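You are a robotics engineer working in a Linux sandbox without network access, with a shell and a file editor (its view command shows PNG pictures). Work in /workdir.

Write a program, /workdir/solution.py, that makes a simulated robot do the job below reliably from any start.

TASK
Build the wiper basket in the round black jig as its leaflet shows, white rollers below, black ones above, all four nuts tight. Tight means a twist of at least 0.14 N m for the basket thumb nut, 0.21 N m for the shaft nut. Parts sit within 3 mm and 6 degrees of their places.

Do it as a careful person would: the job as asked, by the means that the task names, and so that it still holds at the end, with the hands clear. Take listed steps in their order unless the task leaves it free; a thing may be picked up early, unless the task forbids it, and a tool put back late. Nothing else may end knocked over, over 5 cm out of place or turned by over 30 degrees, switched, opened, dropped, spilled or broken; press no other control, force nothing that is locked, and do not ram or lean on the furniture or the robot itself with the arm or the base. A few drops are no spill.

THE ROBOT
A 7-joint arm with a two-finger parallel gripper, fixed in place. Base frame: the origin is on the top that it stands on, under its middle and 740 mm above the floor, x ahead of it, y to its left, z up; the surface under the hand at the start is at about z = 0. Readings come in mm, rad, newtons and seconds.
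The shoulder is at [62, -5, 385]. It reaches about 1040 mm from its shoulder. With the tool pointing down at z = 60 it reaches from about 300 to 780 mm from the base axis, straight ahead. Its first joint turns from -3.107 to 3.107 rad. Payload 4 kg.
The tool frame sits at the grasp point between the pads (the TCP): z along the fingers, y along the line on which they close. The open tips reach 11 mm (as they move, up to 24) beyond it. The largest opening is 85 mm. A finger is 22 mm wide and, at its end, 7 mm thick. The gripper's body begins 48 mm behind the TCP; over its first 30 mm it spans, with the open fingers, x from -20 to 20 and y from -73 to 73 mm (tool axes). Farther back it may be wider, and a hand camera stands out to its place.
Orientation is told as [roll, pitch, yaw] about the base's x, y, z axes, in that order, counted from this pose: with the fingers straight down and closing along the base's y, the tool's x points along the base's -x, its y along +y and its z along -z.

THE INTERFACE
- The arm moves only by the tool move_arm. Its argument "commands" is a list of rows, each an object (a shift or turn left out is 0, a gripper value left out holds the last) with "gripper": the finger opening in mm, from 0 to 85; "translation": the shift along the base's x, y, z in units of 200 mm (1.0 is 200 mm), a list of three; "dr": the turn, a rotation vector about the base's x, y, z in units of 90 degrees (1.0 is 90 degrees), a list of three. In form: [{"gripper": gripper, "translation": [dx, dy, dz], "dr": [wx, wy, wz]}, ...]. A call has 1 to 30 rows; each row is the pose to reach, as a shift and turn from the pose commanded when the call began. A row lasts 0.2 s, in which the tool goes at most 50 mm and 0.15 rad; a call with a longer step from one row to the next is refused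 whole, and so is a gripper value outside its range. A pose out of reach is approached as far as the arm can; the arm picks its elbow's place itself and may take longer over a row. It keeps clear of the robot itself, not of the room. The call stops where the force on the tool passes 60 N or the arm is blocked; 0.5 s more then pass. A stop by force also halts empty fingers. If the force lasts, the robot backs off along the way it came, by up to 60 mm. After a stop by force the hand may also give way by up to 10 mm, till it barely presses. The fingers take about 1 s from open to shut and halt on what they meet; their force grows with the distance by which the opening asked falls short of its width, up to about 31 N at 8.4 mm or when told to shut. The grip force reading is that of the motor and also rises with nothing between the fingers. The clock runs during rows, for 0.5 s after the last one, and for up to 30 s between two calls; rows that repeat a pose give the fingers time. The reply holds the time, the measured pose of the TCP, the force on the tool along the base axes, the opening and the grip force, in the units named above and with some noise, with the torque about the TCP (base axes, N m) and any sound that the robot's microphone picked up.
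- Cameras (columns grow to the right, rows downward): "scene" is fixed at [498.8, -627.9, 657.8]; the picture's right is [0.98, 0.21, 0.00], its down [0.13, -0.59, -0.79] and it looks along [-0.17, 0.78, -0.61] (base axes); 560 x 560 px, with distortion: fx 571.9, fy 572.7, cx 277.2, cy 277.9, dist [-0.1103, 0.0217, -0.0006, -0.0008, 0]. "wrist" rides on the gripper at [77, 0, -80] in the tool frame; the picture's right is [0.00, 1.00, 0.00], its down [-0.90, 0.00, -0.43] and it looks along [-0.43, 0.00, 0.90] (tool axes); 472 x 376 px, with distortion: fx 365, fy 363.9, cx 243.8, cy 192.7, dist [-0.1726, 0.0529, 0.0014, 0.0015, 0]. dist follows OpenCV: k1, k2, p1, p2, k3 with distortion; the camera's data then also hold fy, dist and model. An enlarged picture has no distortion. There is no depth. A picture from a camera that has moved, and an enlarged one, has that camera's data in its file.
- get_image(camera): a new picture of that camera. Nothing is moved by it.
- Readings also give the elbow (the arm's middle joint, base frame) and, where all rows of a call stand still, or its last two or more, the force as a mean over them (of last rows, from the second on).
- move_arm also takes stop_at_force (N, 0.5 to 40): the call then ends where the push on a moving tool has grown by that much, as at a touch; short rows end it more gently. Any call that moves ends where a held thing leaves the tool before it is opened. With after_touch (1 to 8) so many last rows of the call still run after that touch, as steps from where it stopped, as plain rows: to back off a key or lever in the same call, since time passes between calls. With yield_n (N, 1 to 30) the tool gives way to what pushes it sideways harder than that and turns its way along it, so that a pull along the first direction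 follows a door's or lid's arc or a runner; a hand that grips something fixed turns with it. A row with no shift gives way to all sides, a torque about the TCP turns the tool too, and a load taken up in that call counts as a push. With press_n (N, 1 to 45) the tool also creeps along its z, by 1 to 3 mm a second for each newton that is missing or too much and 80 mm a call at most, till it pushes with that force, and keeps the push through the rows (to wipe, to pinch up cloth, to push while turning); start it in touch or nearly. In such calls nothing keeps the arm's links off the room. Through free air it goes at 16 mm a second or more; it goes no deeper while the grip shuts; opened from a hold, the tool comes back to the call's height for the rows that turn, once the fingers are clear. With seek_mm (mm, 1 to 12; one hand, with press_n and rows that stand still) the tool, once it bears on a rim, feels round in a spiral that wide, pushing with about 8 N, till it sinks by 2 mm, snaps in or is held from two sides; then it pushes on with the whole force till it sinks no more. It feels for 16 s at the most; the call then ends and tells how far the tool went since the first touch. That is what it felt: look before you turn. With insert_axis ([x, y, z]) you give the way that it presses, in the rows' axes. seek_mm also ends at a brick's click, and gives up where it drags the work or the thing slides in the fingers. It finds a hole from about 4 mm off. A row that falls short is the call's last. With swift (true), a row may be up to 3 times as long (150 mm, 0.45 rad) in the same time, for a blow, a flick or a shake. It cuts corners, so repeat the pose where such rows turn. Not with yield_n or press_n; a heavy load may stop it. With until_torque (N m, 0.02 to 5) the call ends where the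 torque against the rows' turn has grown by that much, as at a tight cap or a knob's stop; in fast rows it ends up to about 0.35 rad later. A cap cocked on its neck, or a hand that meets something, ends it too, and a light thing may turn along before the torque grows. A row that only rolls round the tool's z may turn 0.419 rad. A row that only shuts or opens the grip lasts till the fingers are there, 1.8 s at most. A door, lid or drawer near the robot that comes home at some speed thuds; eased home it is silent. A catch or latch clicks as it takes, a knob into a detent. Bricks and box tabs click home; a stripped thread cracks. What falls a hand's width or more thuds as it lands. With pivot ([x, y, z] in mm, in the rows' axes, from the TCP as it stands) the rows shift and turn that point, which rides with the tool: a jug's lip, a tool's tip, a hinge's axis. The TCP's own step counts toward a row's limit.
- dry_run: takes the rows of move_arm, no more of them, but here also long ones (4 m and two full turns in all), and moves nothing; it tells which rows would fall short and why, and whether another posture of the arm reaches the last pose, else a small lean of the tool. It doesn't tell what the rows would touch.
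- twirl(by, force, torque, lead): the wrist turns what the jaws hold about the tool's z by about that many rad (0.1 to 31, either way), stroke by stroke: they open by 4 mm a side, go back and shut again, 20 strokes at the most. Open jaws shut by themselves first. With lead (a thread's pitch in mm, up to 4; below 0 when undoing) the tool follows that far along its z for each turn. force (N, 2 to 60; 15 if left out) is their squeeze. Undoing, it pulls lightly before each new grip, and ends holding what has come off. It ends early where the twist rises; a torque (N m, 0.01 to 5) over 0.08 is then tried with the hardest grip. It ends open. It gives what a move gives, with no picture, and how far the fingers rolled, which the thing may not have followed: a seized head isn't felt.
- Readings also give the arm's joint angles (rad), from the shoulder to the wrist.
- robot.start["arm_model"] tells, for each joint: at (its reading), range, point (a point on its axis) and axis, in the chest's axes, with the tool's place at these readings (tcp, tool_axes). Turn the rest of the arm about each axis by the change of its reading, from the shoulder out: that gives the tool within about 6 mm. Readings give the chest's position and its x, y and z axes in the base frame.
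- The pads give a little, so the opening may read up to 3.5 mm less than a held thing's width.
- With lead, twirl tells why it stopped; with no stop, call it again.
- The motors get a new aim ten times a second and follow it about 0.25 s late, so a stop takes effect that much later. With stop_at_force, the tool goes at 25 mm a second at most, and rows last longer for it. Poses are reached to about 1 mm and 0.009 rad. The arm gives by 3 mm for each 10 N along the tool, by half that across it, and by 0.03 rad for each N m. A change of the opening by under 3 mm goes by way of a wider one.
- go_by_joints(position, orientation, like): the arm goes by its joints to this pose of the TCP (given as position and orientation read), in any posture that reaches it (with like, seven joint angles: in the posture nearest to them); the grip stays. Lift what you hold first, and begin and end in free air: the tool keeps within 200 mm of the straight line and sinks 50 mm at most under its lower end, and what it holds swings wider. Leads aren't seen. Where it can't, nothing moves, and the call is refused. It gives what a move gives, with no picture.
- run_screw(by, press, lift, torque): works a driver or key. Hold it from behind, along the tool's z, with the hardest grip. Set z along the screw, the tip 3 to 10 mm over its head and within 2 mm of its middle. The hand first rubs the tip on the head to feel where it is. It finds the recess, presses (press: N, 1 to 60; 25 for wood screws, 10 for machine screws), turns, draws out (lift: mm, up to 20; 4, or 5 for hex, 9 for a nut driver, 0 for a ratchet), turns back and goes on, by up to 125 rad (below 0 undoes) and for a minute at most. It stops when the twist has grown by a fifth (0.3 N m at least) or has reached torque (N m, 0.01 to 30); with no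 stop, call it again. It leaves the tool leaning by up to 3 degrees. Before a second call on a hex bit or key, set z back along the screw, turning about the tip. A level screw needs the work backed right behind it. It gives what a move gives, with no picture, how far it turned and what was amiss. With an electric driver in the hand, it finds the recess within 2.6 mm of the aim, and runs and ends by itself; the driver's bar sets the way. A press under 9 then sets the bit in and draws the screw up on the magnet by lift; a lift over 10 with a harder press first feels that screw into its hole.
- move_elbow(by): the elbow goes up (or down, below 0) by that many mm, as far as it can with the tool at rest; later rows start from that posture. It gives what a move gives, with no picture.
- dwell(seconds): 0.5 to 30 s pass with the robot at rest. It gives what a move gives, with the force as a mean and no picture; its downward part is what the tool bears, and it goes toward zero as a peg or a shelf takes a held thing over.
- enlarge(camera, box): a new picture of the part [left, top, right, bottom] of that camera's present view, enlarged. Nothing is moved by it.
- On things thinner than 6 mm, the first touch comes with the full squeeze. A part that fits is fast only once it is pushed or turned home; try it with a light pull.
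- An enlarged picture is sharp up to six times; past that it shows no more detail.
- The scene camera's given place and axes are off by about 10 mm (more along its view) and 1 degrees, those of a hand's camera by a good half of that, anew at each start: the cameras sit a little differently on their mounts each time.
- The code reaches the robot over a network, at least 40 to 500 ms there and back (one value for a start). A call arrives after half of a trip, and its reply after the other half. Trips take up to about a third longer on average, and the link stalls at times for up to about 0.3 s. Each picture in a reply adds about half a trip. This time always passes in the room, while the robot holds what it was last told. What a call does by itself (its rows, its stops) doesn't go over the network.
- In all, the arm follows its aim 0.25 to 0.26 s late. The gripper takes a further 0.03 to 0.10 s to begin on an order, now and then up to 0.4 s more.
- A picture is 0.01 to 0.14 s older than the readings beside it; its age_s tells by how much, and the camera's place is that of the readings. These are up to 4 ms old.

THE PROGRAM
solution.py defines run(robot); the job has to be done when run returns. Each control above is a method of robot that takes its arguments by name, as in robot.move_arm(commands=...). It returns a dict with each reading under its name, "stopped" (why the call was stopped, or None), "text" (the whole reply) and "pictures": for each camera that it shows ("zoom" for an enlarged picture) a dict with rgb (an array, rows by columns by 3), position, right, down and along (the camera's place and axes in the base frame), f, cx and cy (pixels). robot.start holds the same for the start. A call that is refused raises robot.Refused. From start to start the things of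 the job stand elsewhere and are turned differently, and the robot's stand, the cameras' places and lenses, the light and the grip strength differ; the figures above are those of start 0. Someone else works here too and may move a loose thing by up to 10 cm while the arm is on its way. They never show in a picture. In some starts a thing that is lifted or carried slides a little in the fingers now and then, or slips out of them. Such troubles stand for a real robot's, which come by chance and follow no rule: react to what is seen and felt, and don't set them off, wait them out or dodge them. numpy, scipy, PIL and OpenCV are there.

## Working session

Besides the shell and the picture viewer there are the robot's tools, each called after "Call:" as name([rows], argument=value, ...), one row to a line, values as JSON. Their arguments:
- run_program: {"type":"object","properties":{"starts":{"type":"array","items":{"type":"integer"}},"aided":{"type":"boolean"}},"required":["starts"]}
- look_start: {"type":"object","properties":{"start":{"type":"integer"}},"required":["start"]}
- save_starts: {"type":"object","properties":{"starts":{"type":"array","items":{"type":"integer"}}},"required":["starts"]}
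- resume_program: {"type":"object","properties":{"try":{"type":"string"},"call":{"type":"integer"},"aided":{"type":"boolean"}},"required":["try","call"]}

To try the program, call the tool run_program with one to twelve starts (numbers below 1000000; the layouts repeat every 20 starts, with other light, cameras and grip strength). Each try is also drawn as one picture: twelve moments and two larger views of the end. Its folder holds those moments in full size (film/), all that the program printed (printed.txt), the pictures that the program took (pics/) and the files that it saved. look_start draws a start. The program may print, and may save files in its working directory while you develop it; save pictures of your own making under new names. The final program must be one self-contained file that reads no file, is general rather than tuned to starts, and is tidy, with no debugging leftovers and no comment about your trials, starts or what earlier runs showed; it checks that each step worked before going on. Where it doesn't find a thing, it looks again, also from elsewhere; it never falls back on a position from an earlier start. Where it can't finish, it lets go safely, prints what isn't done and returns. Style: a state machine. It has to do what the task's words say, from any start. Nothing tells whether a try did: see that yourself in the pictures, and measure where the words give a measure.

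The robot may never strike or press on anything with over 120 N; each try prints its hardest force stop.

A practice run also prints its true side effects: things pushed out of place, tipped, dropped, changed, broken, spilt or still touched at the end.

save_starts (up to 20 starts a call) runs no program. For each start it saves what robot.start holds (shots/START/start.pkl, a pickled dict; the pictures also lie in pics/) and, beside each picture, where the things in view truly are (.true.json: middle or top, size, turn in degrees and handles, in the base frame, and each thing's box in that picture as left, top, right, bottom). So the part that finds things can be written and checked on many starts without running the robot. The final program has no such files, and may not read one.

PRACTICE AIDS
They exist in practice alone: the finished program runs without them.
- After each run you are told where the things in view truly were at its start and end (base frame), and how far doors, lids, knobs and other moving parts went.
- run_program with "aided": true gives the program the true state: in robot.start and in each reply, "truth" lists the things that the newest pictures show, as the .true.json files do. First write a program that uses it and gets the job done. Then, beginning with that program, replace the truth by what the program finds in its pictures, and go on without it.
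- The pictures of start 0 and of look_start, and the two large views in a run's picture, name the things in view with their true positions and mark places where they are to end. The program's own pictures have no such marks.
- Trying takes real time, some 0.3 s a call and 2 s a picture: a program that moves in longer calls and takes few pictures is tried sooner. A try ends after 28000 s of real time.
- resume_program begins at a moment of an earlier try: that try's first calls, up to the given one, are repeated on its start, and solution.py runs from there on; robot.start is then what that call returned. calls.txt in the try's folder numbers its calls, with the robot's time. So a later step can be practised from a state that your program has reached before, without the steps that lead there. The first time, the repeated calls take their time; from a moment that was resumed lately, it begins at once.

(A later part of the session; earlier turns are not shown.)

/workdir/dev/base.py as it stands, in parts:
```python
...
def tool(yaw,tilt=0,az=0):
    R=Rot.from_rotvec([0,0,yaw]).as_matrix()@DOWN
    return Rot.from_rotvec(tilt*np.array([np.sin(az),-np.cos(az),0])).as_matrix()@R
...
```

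View /workdir/pics/a.png

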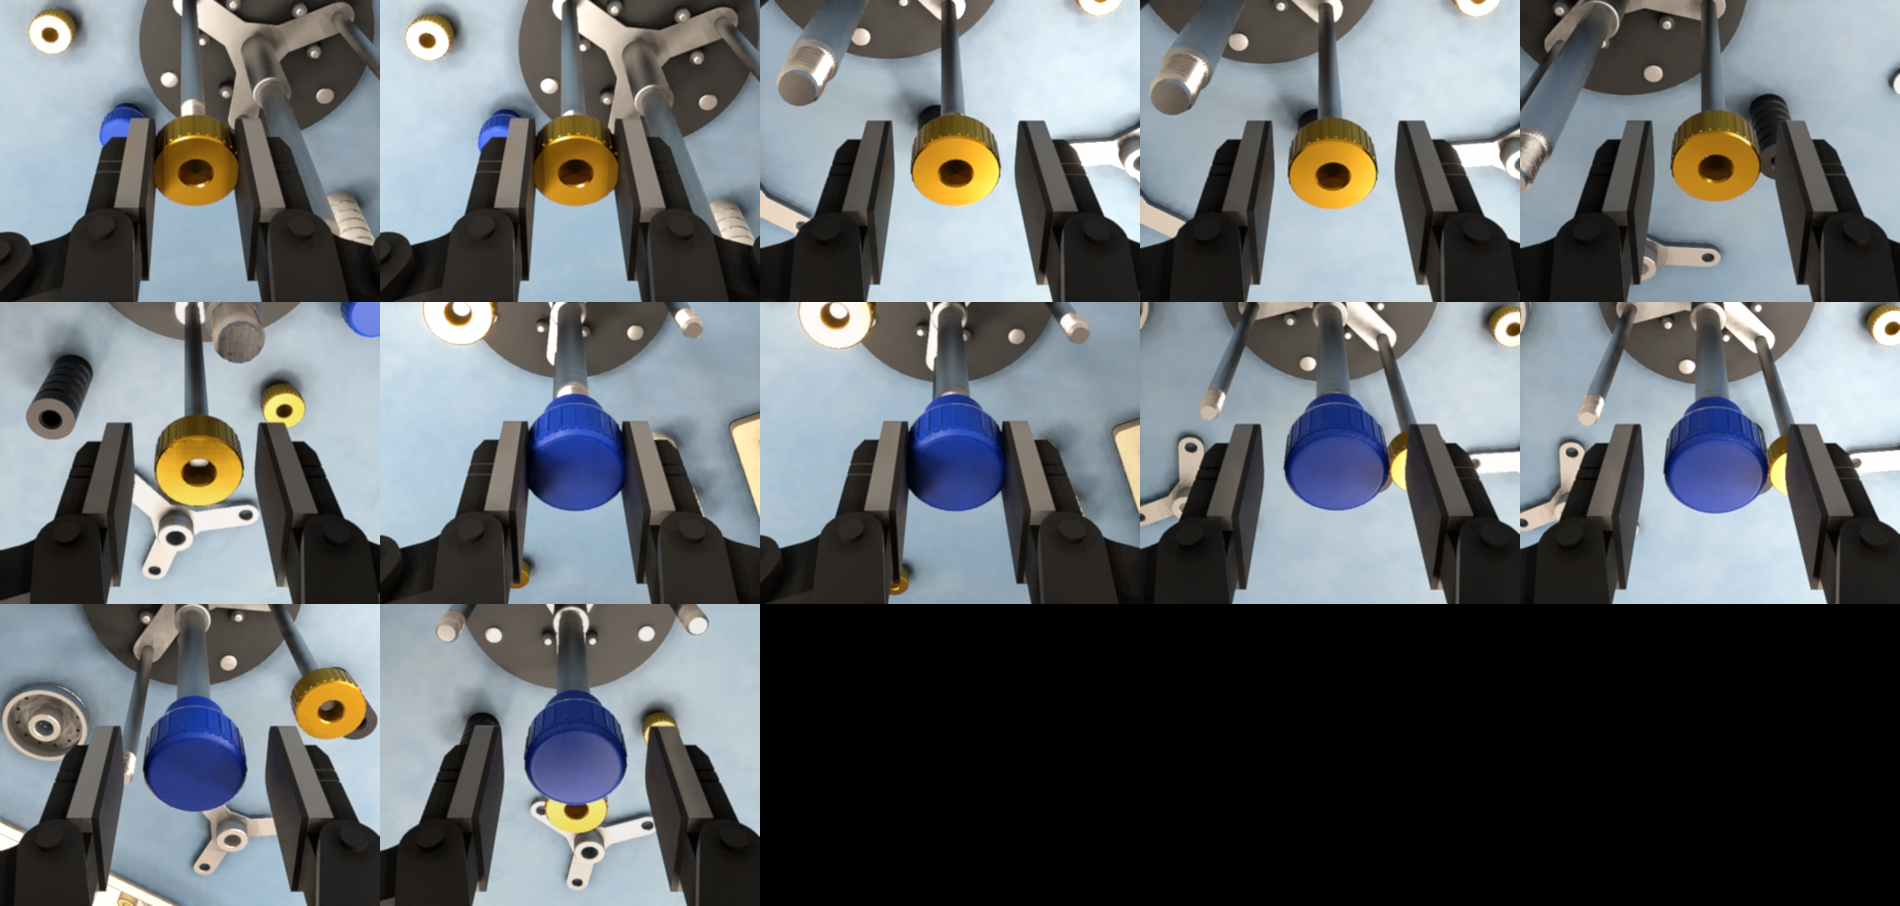

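```bash
cd /workdir; mkdir -p src; cat > src/p1_core.py <<'E'
"""Builds the wiper basket in its jig, step by step as the leaflet shows.

Lengths are in mm and angles in rad, in the robot's base frame unless a comment says otherwise.
"""
from dataclasses import dataclass, field
from enum import Enum, auto

import cv2
import numpy as np
from scipy import ndimage
from scipy.optimize import least_squares
from scipy.spatial.transform import Rotation

UP = np.array([0.0, 0.0, 1.0])
THIRD = 2 * np.pi / 3


# ---------------------------------------------------------------- geometry

def wrap(angle, period=2 * np.pi):
    return (angle + period / 2) % period - period / 2


def heading(angle):
    """Level unit vector(s) that point along the angle."""
    return np.stack([np.cos(angle), np.sin(angle), np.zeros_like(angle)], -1)


def bearing(vector):
    return float(np.arctan2(vector[1], vector[0]))


def turn(rotation_vector):
    return cv2.Rodrigues(np.asarray(rotation_vector, float))[0]


def turn_vector(matrix):
    return Rotation.from_matrix(matrix).as_rotvec()


def at_height(point, z):
    return np.array([point[0], point[1], z], float)


def level_distance(a, b):
    return float(np.hypot(a[0] - b[0], a[1] - b[1]))


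@dataclass
class Pose:
    position: np.ndarray
    axes: np.ndarray = field(default_factory=lambda: np.eye(3))

    def __matmul__(self, other):
        return Pose(self.position + self.axes @ other.position, self.axes @ other.axes)

    def inverse(self):
        return Pose(-self.position @ self.axes, self.axes.T)

    def apply(self, points):
        return np.asarray(points, float) @ self.axes.T + self.position

    def local(self, points):
        return (np.asarray(points, float) - self.position) @ self.axes

    def shifted(self, shift):
        return Pose(self.position + shift, self.axes)

    def raised_to(self, z):
        return Pose(at_height(self.position, z), self.axes)

    def nudged(self, change):
        """Shifted by change[:3] and turned about its own origin by change[3:6]."""
        return Pose(self.position + change[:3], turn(change[3:6]) @ self.axes)

    @property
    def yaw(self):
        return bearing(self.axes[:, 0])

    @property
    def lean(self):
        """Angle of its z axis from straight up."""
        return float(np.arccos(np.clip(self.axes[2, 2], -1, 1)))


def standing(position, yaw=0.0):
    return Pose(np.array(position, float), turn(UP * yaw))


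# ---------------------------------------------------------------- the kit

ROD_CIRCLE = 48.0
ARM_HALF_WIDTH = 9.0
PLATE = 5.0
ROD_TOP = 128.0
SHAFT_TOP = 155.0
JIG_TOP = 8.0
JIG_RADIUS = 68.0
RODS = [tuple(ROD_CIRCLE * heading(k * THIRD)[:2]) for k in range(3)]


@dataclass(eq=False)
class Shape:
    """A part in its own frame: the origin is the middle of its foot, z runs up its axis."""
    name: str
    colour: str
    cylinders: list                              # x, y, bottom, top, radius
    rings: list = field(default_factory=list)    # x, y, z, radius, +1 on a top face or -1 on a bottom face
    star: bool = False                           # has the three-armed plate, one arm along x
    reversible: bool = False                     # the same either way up

    @property
    def height(self):
        return max(c[3] for c in self.cylinders)

    @property
    def radius(self):
        return ROD_CIRCLE + ARM_HALF_WIDTH if self.star else max(c[4] for c in self.cylinders)


def tube(name, colour, length, radius, mouth):
    return Shape(name, colour, [(0, 0, 0, length, radius)],
                 [(0, 0, length, mouth, 1), (0, 0, 0, mouth, -1)], reversible=True)


WHITE_ROLLER = tube("white roller", "white", 50, 12, 5.7)
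BLACK_ROLLER = tube("black roller", "black", 50, 12, 5.7)
SPACER = tube("spacer tube", "red", 39, 11, 7.0)
THUMB_NUT = Shape("thumb nut", "brass", [(0, 0, 5, 15.6, 12), (0, 0, 0, 5, 7.5)],
                  [(0, 0, 16, 4.4, 1), (0, 0, 0, 4.4, -1)])
SHAFT_NUT = Shape("shaft nut", "blue", [(0, 0, 12, 25.3, 14), (0, 0, 0, 12, 10)], [(0, 0, 0, 5.5, -1)])
DISH = Shape("spreader dish", "steel", [(0, 0, 2, 12.3, 28.9)],
             [(0, 0, 12.3, 25.8, 1), (0, 0, 14, 10.7, 1), (0, 0, 14, 6.6, 1), (0, 0, 0, 6.6, -1)])
SPIDER = Shape("spider", "steel", [(0, 0, PLATE, 17, 12.3)],
               [(0, 0, 17, 6.7, 1)] + [(x, y, PLATE, 4.7, 1) for x, y in RODS], star=True)
CAGE = Shape("rod cage", "steel",
             [(0, 0, PLATE, 56.5, 9), (0, 0, 56.5, 143, 6), (0, 0, 143, SHAFT_TOP - 0.8, 4.8)]
             + [(x, y, PLATE, ROD_TOP - 0.8, 3.9) for x, y in RODS], star=True)
JIG_SCREWS = [tuple(55.2 * heading((k + 0.5) * THIRD)[:2]) for k in range(3)]
JIG_PINS = [tuple(31.9 * heading(k * THIRD + side * 0.442)[:2]) for k in range(3) for side in (-1, 1)]
JIG = Shape("jig", "black", [(0, 0, 0, JIG_TOP, JIG_RADIUS)],
            [(x, y, 9.3, 5.4, 1) for x, y in JIG_SCREWS] + [(x, y, 18, 2.0, 1) for x, y in JIG_PINS])
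KIT = {CAGE: 1, SPIDER: 2, DISH: 1, WHITE_ROLLER: 3, BLACK_ROLLER: 3, SPACER: 1, THUMB_NUT: 3, SHAFT_NUT: 1}


@dataclass(eq=False)
class Thing:
    shape: Shape
    pose: Pose
    score: float = 1.0

    @property
    def middle(self):
        return self.pose.apply(UP * self.shape.height / 2)


def star_outline():
    """Points round the three-armed plate, and the outward normals there."""
    along = np.arange(18.0, ROD_CIRCLE, 2.5)
    tip = heading(np.linspace(-np.pi / 2, np.pi / 2, 12))
    points = [ROD_CIRCLE * heading(0.0) + ARM_HALF_WIDTH * tip]
    normals = [tip]
    for side in (-1.0, 1.0):
        points.append(along[:, None] * heading(0.0) + [0, side * ARM_HALF_WIDTH, 0])
        normals.append(np.tile([0, side, 0], (len(along), 1)))
    points, normals = np.vstack(points), np.vstack(normals)
    thirds = [turn(UP * k * THIRD).T for k in range(3)]
    return np.vstack([points @ t for t in thirds]), np.vstack([normals @ t for t in thirds])


STAR_POINTS, STAR_NORMALS = star_outline()


def behind_cylinders(shape, points, eye, swell):
    """Which points the shape's cylinders, grown by swell, hide from the eye (all in the shape's frame)."""
    hidden = np.zeros(len(points), bool)
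    ray = eye - points
    rise = np.where(np.abs(ray[:, 2]) < 1e-6, 1e-6, ray[:, 2])
    run = np.maximum((ray[:, :2] ** 2).sum(1), 1e-9)
    for x, y, bottom, top, radius in shape.cylinders:
        ends = np.sort([(bottom - swell - points[:, 2]) / rise, (top + swell - points[:, 2]) / rise], axis=0)
        first, last = np.maximum(ends[0], 0), np.minimum(ends[1], 1)
        offset = points[:, :2] - [x, y]
        nearest = np.clip(-(offset * ray[:, :2]).sum(1) / run, first, last)
        gap = np.linalg.norm(offset + nearest[:, None] * ray[:, :2], axis=1)
        hidden |= (first < last) & (gap < radius + swell)
    return hidden


def outline(shape, eye):
    """Points on the shape's edges that the eye sees, and the edges' directions (all in the shape's frame)."""
    points, tangents = [], []

    def ring(x, y, z, radius, face_seen, wall_seen):
        out = heading(np.linspace(0, 2 * np.pi, int(np.clip(4 * radius, 14, 110)), endpoint=False))
        rim = np.array([x, y, z]) + radius * out
        seen = np.full(len(rim), face_seen) | (wall_seen & (((eye - rim) * out).sum(1) > 0))
        points.append(rim[seen])
        tangents.append(np.cross(UP, out)[seen])

    for x, y, bottom, top, radius in shape.cylinders:
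        ring(x, y, top, radius, eye[2] > top, True)
        ring(x, y, bottom, radius, eye[2] < bottom, True)
        distance = level_distance(eye, (x, y))
        if distance > 1.3 * radius:
            heights = np.linspace(bottom + 1, top - 1, int(np.clip((top - bottom) / 2.5, 2, 20)))
            for side in (-1, 1):
                out = heading(bearing(eye - [x, y, 0]) + side * np.arccos(radius / distance))
                points.append(np.array([x, y, 0]) + radius * out + heights[:, None] * UP)
                tangents.append(np.tile(UP, (len(heights), 1)))
    points, tangents = [np.vstack(points)], [np.vstack(tangents)]
    for x, y, z, radius, face in shape.rings:
        ring(x, y, z, radius, face * (eye[2] - z) > 0, False)
    if shape.star:
        points.append(STAR_POINTS + UP * (PLATE if eye[2] > 0 else 0))
        tangents.append(np.cross(UP, STAR_NORMALS))
    points, tangents = np.vstack(points), np.vstack(tangents)
    seen = ~behind_cylinders(shape, points, eye, -0.5)
    return points[seen], tangents[seen]


def surface_points(shape, spacing=4.0):
    """Points spread over the shape's outside, in its own frame."""
    points = []
    for x, y, bottom, top, radius in shape.cylinders:
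        heights = np.linspace(bottom, top, int((top - bottom) / spacing) + 2)
        circles = [(radius, z) for z in heights]
        circles += [(r, z) for r in np.arange(radius - spacing, 0, -spacing) for z in (bottom, top)]
        for r, z in circles:
            angles = np.linspace(0, 2 * np.pi, int(2 * np.pi * r / spacing) + 4, endpoint=False)
            points.append(np.array([x, y, z]) + r * heading(angles))
    if shape.star:
        points += [STAR_POINTS, STAR_POINTS + UP * PLATE, STAR_POINTS - 6 * STAR_NORMALS + UP * PLATE]
    return np.vstack(points)


SURFACE = {shape: surface_points(shape) for shape in [*KIT, JIG]}


# ---------------------------------------------------------------- the hand

TOOL_DOWN = np.diag([-1.0, 1.0, -1.0])
FULLY_OPEN = 85.0
FINGER_HALF_WIDTH = 11.0
PALM = 48.0
CAMERA_ON_TOOL = Pose(np.array([77.0, 0.0, -80.5]), turn([0, -0.4445, 0]) @ turn(UP * np.pi / 2))


def finger_reach(opening):
    """How far beyond the TCP the fingertips lie."""
    return 24.0 - 13.0 * (max(opening - 10.0, 0.0) / 75.0) ** 2


def hand_boxes(opening):
    """The hand as boxes (low corner, high corner) in the tool frame; the first four are the fingers."""
    half, tip = opening / 2, finger_reach(opening)
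    paired = [((-11, half, tip - 38), (11, half + 7.5, tip)),
              ((-11, half + 5, tip - 48), (11, half + 15, tip - 10)),
              ((-19, half + 3, tip - 62), (19, half + 27, tip - 38)),
              ((-19, 12, -PALM), (19, min(73, half + 42), tip - 56))]
    boxes = []
    for low, high in paired:
        boxes += [(low, high), ((low[0], -high[1], low[2]), (high[0], -low[1], high[2]))]
    boxes += [((-20, -73, -78), (20, 73, -PALM)),
              ((-40, -62, -100), (40, 62, -78)),
              ((-46, -46, -330), (46, 46, -100)),
              ((40, -18, -118), (102, 18, -72)),
              ((-68, -18, -140), (-40, 18, -90)),
              ((40, -48, -185), (88, 48, -135))]
    return np.array(boxes, float)


def hand_gaps(tool, opening, points):
    """Distance of each point from the hand, below 0 inside it."""
    local = tool.local(points).astype(np.float32)
    gaps = np.full(len(local), np.inf, np.float32)
    for low, high in hand_boxes(opening).astype(np.float32):
        beyond = np.maximum(low - local, local - high)
        gap = np.linalg.norm(np.maximum(beyond, 0), axis=1) + np.minimum(beyond.max(1), 0)
        gaps = np.minimum(gaps, gap)
    return gaps


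# ---------------------------------------------------------------- pictures

def sample(image, pixels):
    """The image at fractional pixel positions."""
    flat = np.asarray(pixels, np.float32).reshape(-1, 2)
    padded = np.resize(flat, (-(-len(flat) // 512), 512, 2))
    values = cv2.remap(image, padded, None, cv2.INTER_LINEAR, borderMode=cv2.BORDER_REPLICATE)
    return values.reshape(-1, *image.shape[2:])[:len(flat)].reshape(*np.shape(pixels)[:-1], *image.shape[2:])


class View:
    """A picture, the camera that took it, and which of its pixels the fingers leave free."""

    def __init__(self, picture):
        self.image = cv2.GaussianBlur(np.asarray(picture["rgb"], np.float32), (0, 0), 0.7)
        axes = Rotation.from_matrix(np.array([picture["right"], picture["down"], picture["along"]]).T)
        self.camera = Pose(np.array(picture["position"], float), axes.as_matrix())
        self.focal = np.array([picture["f"], picture.get("fy", picture["f"])], float)
        self.centre = np.array([picture["cx"], picture["cy"]], float)
        self.distortion = np.array(picture.get("dist", np.zeros(5)), float)
        self.free = np.zeros(self.image.shape[:2], np.uint8)
        self.free[3:-3, 3:-3] = 1
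        self.tool = None

    @property
    def eye(self):
        return self.camera.position

    def project(self, points):
        local = self.camera.local(points)
        flat = local[..., :2] / np.maximum(local[..., 2:], 1.0)
        flat = flat / np.maximum(np.linalg.norm(flat, axis=-1, keepdims=True) / 1.5, 1.0)
        x, y = flat[..., 0], flat[..., 1]
        k1, k2, p1, p2, k3 = self.distortion
        r2 = x * x + y * y
        gain = 1 + r2 * (k1 + r2 * (k2 + r2 * k3))
        return np.stack([x * gain + 2 * p1 * x * y + p2 * (r2 + 2 * x * x),
                         y * gain + p1 * (r2 + 2 * y * y) + 2 * p2 * x * y], -1) * self.focal + self.centre

    def scale(self, point):
        """Pixels per mm at the point."""
        return self.focal[0] / max(self.camera.local(point)[2], 20.0)

    def shows(self, pixels):
        height, width = self.free.shape
        column = np.clip(np.rint(pixels[..., 0]), 0, width - 1).astype(int)
        row = np.clip(np.rint(pixels[..., 1]), 0, height - 1).astype(int)
        return self.free[row, column] > 0

    def paint(self, mask, points, value):
        """Fills the picture of the points' convex hull."""
        cv2.fillConvexPoly(mask, cv2.convexHull(np.rint(self.project(points)).astype(np.int32)), value)

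    def mask_hand(self, opening, margin):
        corners = np.array(np.meshgrid([0, 1], [0, 1], [0, 1])).reshape(3, -1).T
        for low, high in hand_boxes(opening)[:8]:
            points = low - margin + corners * (high - low + 2 * margin)
            edges = [a + (b - a) * k for a in points for b in points for k in (0.0, 0.25, 0.5)]
            self.paint(self.free, self.tool.apply(edges), 0)

    def silhouette(self, thing, swell=0.0):
        mask = np.zeros_like(self.free)
        out = heading(np.linspace(0, 2 * np.pi, 20, endpoint=False))
        for x, y, bottom, top, radius in thing.shape.cylinders:
            rims = [np.array([x, y, z]) + (radius + swell) * out for z in (bottom - swell, top + swell)]
            self.paint(mask, thing.pose.apply(np.vstack(rims)), 1)
        if thing.shape.star:
            for rod in RODS:
                rims = [np.array([*end, z]) + (radius + swell) * out
                        for end, radius in ((rod, ARM_HALF_WIDTH), ((0, 0), ARM_HALF_WIDTH + max(0.0, swell)))
                        for z in (0, PLATE)]
                self.paint(mask, thing.pose.apply(np.vstack(rims)), 1)
        return mask > 0


# ---------------------------------------------------------------- fitting shapes to edges

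@dataclass
class Edges:
    """Outline points of a shape and where the picture has an edge across each of them."""
    view: View
    points: np.ndarray      # in the shape's frame
    normals: np.ndarray     # in the picture
    found: np.ndarray       # in the picture
    weight: np.ndarray
    scale: float

    def misses(self, pose):
        """How far each point lies from its edge, in pixels."""
        return ((self.view.project(pose.apply(self.points)) - self.found) * self.normals).sum(1)


def find_edges(view, shape, pose, span, others=()):
    """Looks for edges within span (mm) of the shape's outline; None if too little of it is in view."""
    points, tangents = outline(shape, pose.local(view.eye))
    world = pose.apply(points)
    pixels = view.project(world)
    seen = view.shows(pixels)
    for other in others:
        seen &= ~behind_cylinders(other.shape, other.pose.local(world), other.pose.local(view.eye), 0.3)
    if seen.sum() < max(12, 0.15 * len(points)):
        return None
    points, pixels = points[seen], pixels[seen]
    along = view.project(pose.apply(points + 0.2 * tangents[seen])) - pixels
    along /= np.maximum(np.linalg.norm(along, axis=1, keepdims=True), 1e-9)
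    normals = along[:, ::-1] * [1, -1]
    scale = view.scale(world[seen].mean(0))
    reach = max(span * scale, 2.0)
    steps = 0.5 * np.arange(-int(2 * reach) - 3, int(2 * reach) + 4)
    line = pixels[:, None] + steps[:, None] * normals[:, None]
    before, here, after = (sample(view.image, line + k * along[:, None]) for k in (-1, 0, 1))
    profile = (before + here + after) / 3
    across = np.linalg.norm(profile[:, 2:] - profile[:, :-2], axis=2)
    lengthwise = np.linalg.norm(after - before, axis=2)[:, 1:-1] / 2
    contrast = (across - lengthwise) / (profile[:, 1:-1].mean(2) + 30)
    left, top, right = across[:, :-2], across[:, 1:-1], across[:, 2:]
    strength = np.where((top >= left) & (top > right), np.maximum(contrast[:, 1:-1], 0), 0)
    best = np.argmax(np.sqrt(strength) * np.exp(-(steps[2:-2] / reach) ** 2), axis=1)
    rows = np.arange(len(points))
    left, top, right, strength = (a[rows, best] for a in (left, top, right, strength))
    offset = steps[2:-2][best] + 0.25 * (right - left) / np.maximum(2 * top - left - right, 1e-6) * (strength > 0)
    weight = strength ** 2 / (strength ** 2 + 0.035 ** 2)
    return Edges(view, points, normals, pixels + offset[:, None] * normals, weight, scale)


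def fit_edges(shape, views, place, spread, spans, others=()):
    """Finds the parameters for which place(parameters, view) lays the shape on the pictures' edges.

    spread tells how far from 0 each parameter is expected to lie. Returns them, and the share of
    the outline that the edges bear out.
    """
    spread = np.asarray(spread, float)
    values = np.zeros(len(spread))
    support = 0.0
    for span in spans:
        found = [find_edges(view, shape, place(values * spread, view), span, others) for view in views]
        found = [edges for edges in found if edges is not None]
        if not found:
            return values * spread, 0.0

        def misses(at):
            return np.concatenate([edges.misses(place(at * spread, edges.view)) for edges in found])

        weight = np.concatenate([edges.weight for edges in found])
        scale = np.concatenate([np.full(len(edges.weight), edges.scale) for edges in found])
        tolerance = np.maximum(0.3 * span * scale, 0.6)
        noise = np.hypot(1.0, 0.5 * scale)
        start, miss = values, misses(values)
        slopes = np.array([(misses(start + 0.01 * unit) - miss) / 0.01 for unit in np.eye(len(spread))]).T
        for _ in range(6):
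            trust = weight / (1 + ((miss + slopes @ (values - start)) / tolerance) ** 2) ** 2 / noise ** 2
            values = np.linalg.solve(slopes.T @ (slopes * trust[:, None]) + np.eye(len(spread)),
                                     slopes.T @ (trust * (slopes @ start - miss)))
        support = float(np.mean(weight * (np.abs(misses(values)) < np.maximum(0.6 * scale, 0.9))))
    return values * spread, support


def fit_pose(shape, pose, views, spread, spans=(2.5, 1.5, 1.0), others=()):
    """Fits a pose; spread holds its three shifts and three turns, 0 for those that stay fixed."""
    spread = np.asarray(spread, float)
    loose = np.eye(6)[spread > 0]
    change, support = fit_edges(shape, views, lambda values, view: pose.nudged(values @ loose),
                                spread[spread > 0], spans, others)
    return Thing(shape, pose.nudged(change @ loose), support)


E
cat > src/p3_arm.py <<'E'
# ---------------------------------------------------------------- moving the arm

class Setback(Exception):
    """A step did not work, but may on another try."""


class Arm:
    """Moves the tool to poses in the base frame, and keeps the newest readings."""
    WRIST_LENGTH = 309.5
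    STRETCH = (262.0, 722.0)        # usable distances of the wrist's centre from the shoulder
    MOST_TWIST = 2.3                # from the attitude that has the camera on the side away from the base

    def __init__(self, robot):
        self.robot = robot
        self.reading = robot.start
        self.aim = self.pose
        model = robot.start["arm_model"]
        self.shoulder = np.array(robot.start["chest position"]) + at_height(model["point"][0], model["point"][1][2])

    @property
    def pose(self):
        axes = Rotation.from_euler("xyz", self.reading["orientation"]).as_matrix() @ TOOL_DOWN
        return Pose(np.array(self.reading["position"], float), axes)

    @property
    def opening(self):
        return self.reading["grip_width"]

    def azimuth(self, point):
        return bearing(point - self.shoulder)

    def tool_pose(self, position, twist=0.0, tilt=0.0):
        """Fingers down, twisted about the vertical, then tilted away from the base."""
        azimuth = self.azimuth(position)
        axes = turn(tilt * heading(azimuth - np.pi / 2)) @ turn(UP * (azimuth + np.pi + twist)) @ TOOL_DOWN
        return Pose(np.array(position, float), axes)

    def coordinates(self, pose):
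        """Azimuth, radius, height, twist, and the tilt as a rotation vector that turns with the azimuth."""
        azimuth = self.azimuth(pose.position)
        axis = np.cross(-UP, pose.axes[:, 2])
        tilt = axis / max(np.linalg.norm(axis), 1e-9) * np.arccos(np.clip(-pose.axes[2, 2], -1, 1))
        twist = wrap(bearing((turn(-tilt) @ pose.axes)[:, 0]) - azimuth)
        return np.array([azimuth, level_distance(pose.position, self.shoulder), pose.position[2], twist,
                         *(turn(-UP * azimuth) @ tilt)[:2]])

    def pose_at(self, coordinates):
        azimuth, radius, z, twist, *tilt = coordinates
        axes = turn(UP * azimuth) @ turn([*tilt, 0]) @ turn(UP * (np.pi + twist)) @ TOOL_DOWN
        return Pose(at_height(self.shoulder + radius * heading(azimuth), z), axes)

    def within_reach(self, pose):
        stretch = np.linalg.norm(pose.position - self.WRIST_LENGTH * pose.axes[:, 2] - self.shoulder)
        return self.STRETCH[0] < stretch < self.STRETCH[1] and abs(self.coordinates(pose)[3]) < self.MOST_TWIST

    def route(self, waypoints, stride=40.0):
        """Poses from the present aim through the waypoints, swinging round the base, one for each row."""
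        poses, last = [], self.aim
        here = self.coordinates(last)
        last_joint = self.reading["joint angles"][6]
        here[3] = last_joint + wrap(here[3] - last_joint)
        for waypoint in waypoints:
            there = self.coordinates(waypoint)
            change = there - here
            length = np.linalg.norm([change[0] * max(here[1], there[1]), change[1], change[2]])
            angle = abs(change[0] + change[3]) + np.linalg.norm(change[4:]) + abs(change[0]) * np.linalg.norm(here[4:])
            count = int(max(length / stride, angle / 0.135)) + 1
            poses += [self.pose_at(here + change * k / count) for k in range(1, count + 1)]
            here = there
        return poses

    def rows(self, poses, opening=None):
        rows = [{"translation": ((pose.position - self.aim.position) / 200).tolist(),
                 "dr": (turn_vector(pose.axes @ self.aim.axes.T) / (np.pi / 2)).tolist()} for pose in poses]
        return rows if opening is None else [{**row, "gripper": float(opening)} for row in rows]

    def follow(self, poses, opening=None, **options):
        """Runs through the poses; False if the arm stopped or fell short."""
        while poses:
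            turned = np.array([np.linalg.norm(turn_vector(pose.axes @ self.aim.axes.T)) for pose in poses[:30]])
            count = int(np.argmax(turned > 2.8)) if turned.max() > 2.8 else len(turned)
            self.reading = self.robot.move_arm(commands=self.rows(poses[:count], opening), **options)
            self.aim, poses = poses[count - 1], poses[count:]
            astray = (np.linalg.norm(self.pose.position - self.aim.position) > 8
                      or np.linalg.norm(turn_vector(self.pose.axes @ self.aim.axes.T)) > 0.05)
            if self.reading["stopped"] or astray:
                self.aim = self.pose
                return False
        return True

    def move(self, *waypoints, opening=None, stride=40.0):
        if not self.follow(self.route(waypoints, stride), opening):
            raise Setback(f"the arm did not get there ({self.reading['stopped'] or 'it fell short'})")

    def lower(self, z, force, stride=4.0):
        """Goes straight down until the TCP is at z or meets the force; False in the second case."""
        drop = self.pose.position[2] - z
        count = int(abs(drop) / stride) + 1
        start = self.aim
        arrived = self.follow([start.shifted(-UP * drop * k / count) for k in range(1, count + 1)],
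                              stop_at_force=force)
        if not arrived:
            self.aim = start.raised_to(self.pose.position[2])
        return arrived

    def settle(self, target, tolerance=0.45):
        """Trims the aim until the measured pose is the target."""
        for _ in range(5):
            shift = target.position - self.pose.position
            rotation = turn_vector(target.axes @ self.pose.axes.T)
            if np.linalg.norm(shift[:2]) < tolerance and abs(shift[2]) < 1.5 and np.linalg.norm(rotation) < 0.01:
                break
            self.follow([self.aim.nudged(0.7 * np.r_[shift, rotation])])

    def grip(self, opening):
        self.follow([self.aim], opening)

    def bearing_load(self):
        """The mean upward force on the tool, at rest."""
        self.reading = self.robot.dwell(seconds=0.5)
        return self.reading["mean force"][2]

    def raise_elbow(self):
        if abs(self.reading["joint angles"][2]) > 0.3:
            self.reading = self.robot.move_elbow(by=400)


E
cat > src/p2_find.py <<'E'
# ---------------------------------------------------------------- finding things

class Grid:
    """A level raster: cell [i, j] lies at corner + (i, j) * step."""

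    def __init__(self, middle, half_size, step):
        self.step = step
        self.count = 2 * int(half_size / step) + 1
        self.corner = np.asarray(middle[:2], float) - step * (self.count // 2)

    def points(self, z):
        i, j = np.indices((self.count, self.count))
        return np.dstack([self.corner[0] + i * self.step, self.corner[1] + j * self.step, np.full(i.shape, z)])

    def point(self, cell, z=0.0):
        return at_height(self.corner + self.step * np.asarray(cell), z)

    def cells(self, points):
        cells = np.rint((np.asarray(points)[..., :2] - self.corner) / self.step).astype(int)
        cells = np.clip(cells, 0, self.count - 1)
        return cells[..., 0], cells[..., 1]

    def disc_mean(self, values, outer, inner=0.0):
        """The mean of the values over a disc or ring round each cell."""
        reach = int(outer / self.step)
        radius = np.hypot(*np.indices((2 * reach + 1,) * 2) - reach) * self.step
        kernel = ((radius >= inner) & (radius <= outer)).astype(np.float32)
        return cv2.filter2D(values.astype(np.float32), -1, kernel / kernel.sum(), borderType=cv2.BORDER_CONSTANT)


def blueness(image):
    return np.log((image[..., 2] + 8) / (image[..., 0] + 8))


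def spot_jig(view, near, reach):
    """The middle of the dark disc that lies on the blue bench, or None."""
    grid = Grid(near, reach + JIG_RADIUS + 20, 2.0 if reach < 100 else 4.0)
    pixels = view.project(grid.points(JIG_TOP))
    image, seen = sample(view.image, pixels), view.shows(pixels)
    light = image.mean(2)
    bench = seen & (blueness(image) > np.percentile(blueness(image)[seen], 90) - 0.25)
    surround = grid.disc_mean(light * bench, 130) / np.maximum(grid.disc_mean(bench, 130), 1e-3)
    dark = seen & ~bench & (light < 0.7 * surround)
    hidden = 0.5 * ~seen
    score = (grid.disc_mean(dark + hidden, JIG_RADIUS - 2, 40)
             + grid.disc_mean(bench + hidden, JIG_RADIUS + 16, JIG_RADIUS + 2))
    cell = np.unravel_index(np.argmax(score), score.shape)
    return grid.point(cell) if score[cell] > 1.25 else None


def fit_jig(view, middle):
    """The jig's pose in one view; the height is left loose to take up an error of the camera's place."""
    def brightness(pose):
        spots = [(*screw, 9.3) for screw in JIG_SCREWS] + [(*pin, 16) for pin in JIG_PINS]
        return np.log(sample(blurred, view.project(pose.apply(spots))) + 10).sum()

    blurred = cv2.GaussianBlur(view.image.mean(2), (0, 0), 2 * view.scale(middle))
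    rim = Shape("rim", "black", JIG.cylinders)
    middle = fit_pose(rim, standing(middle), [view], (5, 5, 10, 0, 0, 0), (8, 5, 3)).pose.position
    pose = max((standing(middle, yaw) for yaw in np.arange(0, THIRD, 0.02)), key=brightness)
    return fit_pose(JIG, pose, [view], (3, 3, 5, 0, 0, 0.05), (3, 2, 1.2, 1.0))


def calibrate(views, sightings):
    """The camera's true place relative to its given one, and the jig, from several sightings of the jig."""
    def mount_of(values):
        return Pose(np.zeros(3)).nudged(values)

    def jig_as_seen(values, view):
        jig = standing(at_height(values[6:8], 0), values[8])
        return view.camera @ (view.camera @ mount_of(values)).inverse() @ jig

    def misses(values):
        apart = [view.camera.local(jig_as_seen(values, view).position) - view.camera.local(seen.pose.position)
                 for view, seen in zip(views, sightings)]
        return np.r_[(np.array(apart) * [3, 3, 0.5]).ravel(), (values - start) / spread]

    spread = np.array([6, 6, 8, 0.01, 0.01, 0.01, 15, 15, 0.02])
    yaw = np.angle(sum(seen.score * np.exp(3j * seen.pose.yaw) for seen in sightings)) / 3
    start = np.r_[np.zeros(6), np.mean([seen.pose.position[:2] for seen in sightings], axis=0), yaw]
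    rough = least_squares(misses, start, x_scale=spread, loss="soft_l1").x
    change, support = fit_edges(JIG, views, lambda values, view: jig_as_seen(rough + values, view),
                                spread, (2, 1.5, 1.0, 1.0))
    values = rough + change
    return mount_of(values), Thing(JIG, standing(at_height(values[6:8], 0), values[8]), support)


def bench_depth(view, grid, jig):
    """How far inside the bench's outline each cell lies, going by where the view shows the bench's colour."""
    points = grid.points(0)
    pixels = view.project(points)
    blue, seen = blueness(sample(view.image, pixels)), view.shows(pixels)
    light = sample(view.image, pixels).mean(2)
    distance = np.linalg.norm(points - jig, axis=2)
    around = seen & (distance > JIG_RADIUS + 10) & (distance < 200)
    bench = seen & (np.abs(blue - np.median(blue[around])) < 0.15) & (light > 0.45 * np.median(light[around]))
    labels, _ = ndimage.label(ndimage.binary_opening(bench, iterations=2))
    main = labels == np.bincount(labels[around & (labels > 0)], minlength=2).argmax()
    inside = np.zeros(main.shape, np.uint8)
    cv2.fillConvexPoly(inside, cv2.convexHull(np.argwhere(main)[:, ::-1].astype(np.int32)), 1)
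    return ndimage.distance_transform_edt(inside) * grid.step


E
cat > dev/lib.py <<'E'
import pickle, json, glob, time, sys
for f in sorted(glob.glob('/workdir/src/p[1-4]*.py')): exec(compile(open(f).read(),f,'exec'))
np.set_printoptions(precision=3,suppress=True,linewidth=170)
def draw(view,things,im=None,s=1):
    if im is None: im=cv2.resize(view.image.clip(0,255).astype(np.uint8),None,fx=s,fy=s,interpolation=cv2.INTER_CUBIC)
    for t in things:
        p,_=outline(t.shape,t.pose.local(view.eye))
        for u in view.project(t.pose.apply(p)):
            u=(u+.5)*s-.5
            if 0<=u[0]<im.shape[1]-1 and 0<=u[1]<im.shape[0]-1: im[int(round(u[1])),int(round(u[0]))]=(0,255,0) if s>1 else (255,0,255)
            if s>1: cv2.circle(im,(int(round(u[0])),int(round(u[1]))),1,(255,0,255),-1)
    return im
def tile(ims,cols,out='/workdir/pics/a.png'):
    h=max(i.shape[0] for i in ims); w=max(i.shape[1] for i in ims); rows=-(-len(ims)//cols)
    M=np.zeros((rows*h,cols*w,3),np.uint8)
    for k,i in enumerate(ims):
        if i.ndim==2: i=np.dstack([i]*3)
        M[k//cols*h:k//cols*h+i.shape[0],k%cols*w:k%cols*w+i.shape[1]]=i
    cv2.imwrite(out,M[...,::-1])
E
cat > dev/t1.py <<'E'
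exec(open('dev/lib.py').read())
ims=[]
for s in range(20):
    st=pickle.load(open(f'shots/{s}/start.pkl','rb')); v=View(st['pictures']['scene']); t=time.time()
    j=spot_jig(v,np.array([300,0,0.]),650)
    g=Grid([300,0],900,5.); d=bench_depth(v,g,j)
    az=bearing(j-[60,0,0])
    print(s,j,round(time.time()-t,2),[int(d[g.cells(np.array([60,0,0])+520*heading(az+a))]) for a in (-1.2,-.9,-.45,0,.45,.9,1.2)],[int(d[g.cells(np.array([60,0,0])+400*heading(az+a))]) for a in (-1.1,-.55,0,.55,1.1)])
    im=sample(v.image,v.project(g.points(0)))*(0.4+0.6*(d>0))[...,None]; im=im.astype(np.uint8).copy(); c=g.cells(j); cv2.circle(im,(int(c[1]),int(c[0])),14,(255,0,255)); c=g.cells(np.array([60,0,0])); cv2.circle(im,(int(c[1]),int(c[0])),104,(255,255,0))
    ims.append(im[::-1,::-1][10:300,30:330])
tile(ims,5)
L=[l for l in pickle.load(open('runs/004_start19/log.pkl','rb')) if l['tag']=='jig']
V=[View(l['pic']) for l in L]
for v in V: v.tool=v.camera@CAMERA_ON_TOOL.inverse(); v.mask_hand(85,5)
S=[fit_jig(v,spot_jig(v,np.array([480,160,0.]),60)) for v in V]
for x in S: print(x.pose.position,x.pose.yaw,x.score)
for sub in [range(15),[0,2,5,13],[1,4,13,14]]:
    m,j=calibrate([V[i] for i in sub],[S[i] for i in sub]); print(m.position,turn_vector(m.axes)*1000,j.pose.position,np.degrees(j.pose.yaw),j.score)
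E
python3 dev/t1.py
```

```text
0 [336.  56.   0.] 0.26 [0, 0, 148, 186, 74, 61, 0] [31, 181, 277, 177, 39]
1 [548. 128.   0.] 0.25 [129, 149, 258, 392, 194, 0, 0] [248, 322, 353, 145, 0]
2 [296. 504.   0.] 0.2 [85, 118, 240, 385, 160, 0, 0] [210, 297, 335, 120, 0]
3 [440. 128.   0.] 0.26 [15, 53, 186, 279, 145, 0, 0] [142, 237, 378, 169, 0]
4 [632. 220.   0.] 0.23 [102, 136, 267, 364, 134, 0, 0] [226, 320, 314, 98, 0]
5 [544. 172.   0.] 0.19 [10, 68, 201, 385, 162, 0, 0] [138, 251, 339, 127, 0]
6 [ 424. -264.    0.] 0.16 [40, 55, 161, 335, 220, 0, 0] [161, 230, 360, 155, 0]
7 [292. 508.   0.] 0.2 [65, 100, 230, 380, 155, 0, 0] [190, 286, 330, 115, 0]
8 [536. 140.   0.] 0.2 [93, 118, 234, 374, 180, 0, 0] [216, 297, 350, 141, 0]
9 [464. 152.   0.] 0.21 [20, 55, 187, 321, 205, 0, 0] [141, 238, 381, 166, 0]
10 [540. 148.   0.] 0.19 [58, 81, 188, 379, 183, 0, 0] [187, 258, 350, 141, 0]
11 [540. 160.   0.] 0.2 [42, 67, 183, 372, 173, 0, 0] [166, 244, 346, 130, 0]
12 [476. 200.   0.] 0.2 [0, 38, 201, 336, 180, 0, 0] [101, 231, 365, 155, 0]
13 [512. 224.   0.] 0.21 [0, 46, 194, 385, 169, 0, 0] [119, 234, 364, 148, 0]
14 [484.  92.   0.] 0.2 [49, 76, 187, 314, 186, 0, 0] [175, 251, 371, 166, 0]
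15 [276. 396.   0.] 0.2 [0, 40, 160, 340, 205, 0, 0] [43, 221, 370, 160, 0]
16 [528. 192.   0.] 0.19 [25, 65, 205, 403, 180, 0, 0] [151, 253, 360, 141, 0]
17 [612. 216.   0.] 0.18 [86, 124, 255, 367, 141, 0, 0] [212, 308, 318, 102, 0]
18 [492. 220.   0.] 0.17 [0, 11, 127, 318, 183, 0, 0] [109, 189, 362, 159, 0]
19 [468. 160.   0.] 0.16 [20, 57, 195, 321, 200, 0, 0] [141, 244, 385, 169, 0]
[470.702 157.864  -6.298] 1.3067449932562896 0.785723865032196
[468.319 163.314  -6.227] 1.3128472869554448 0.8549474477767944
[470.996 168.56   -6.285] 1.311314121740156 0.8454129099845886
[470.811 158.064  -6.257] 1.30659988738709 0.7968227863311768
[476.996 157.184  -6.293] 1.3103545251822795 0.8594975471496582
[480.566 162.172  -6.388] 1.3114761890907842 0.9288292527198792
[473.84  159.2    -7.756] 1.3123812457117667 0.9138772487640381
[469.936 161.129  -7.128] 1.3129454940625587 0.8523647785186768
[468.265 156.702  -3.839] 1.3099077938861021 0.7640039920806885
[471.749 155.139  -3.91 ] 1.3096159857159995 0.8550715446472168
[470.703 158.121  -6.198] 1.3058283987081483 0.8430958986282349
[470.658 157.911  -6.366] 1.3113213047021692 0.8710212111473083
[471.078 158.118  -6.376] 1.312202501018421 0.9052779674530029
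[470.735 157.901  -6.056] 1.3100244719204905 0.8633551597595215
[471.067 158.004  -6.008] 1.3091730133215096 0.8428001403808594
[-3.525 -1.209 -7.944] [ 3.035 -0.352 -2.426] [474.359 163.186   0.   ] -44.79057566344028 0.8530625104904175
[-3.386 -1.43  -7.936] [ 2.194 -1.343  0.689] [474.312 163.257   0.   ] -44.97455056647466 0.8671351671218872
[-3.292 -1.483 -7.865] [ 2.355 -1.215  1.206] [474.537 163.09    0.   ] -45.00598890898116 0.8809289932250977
```

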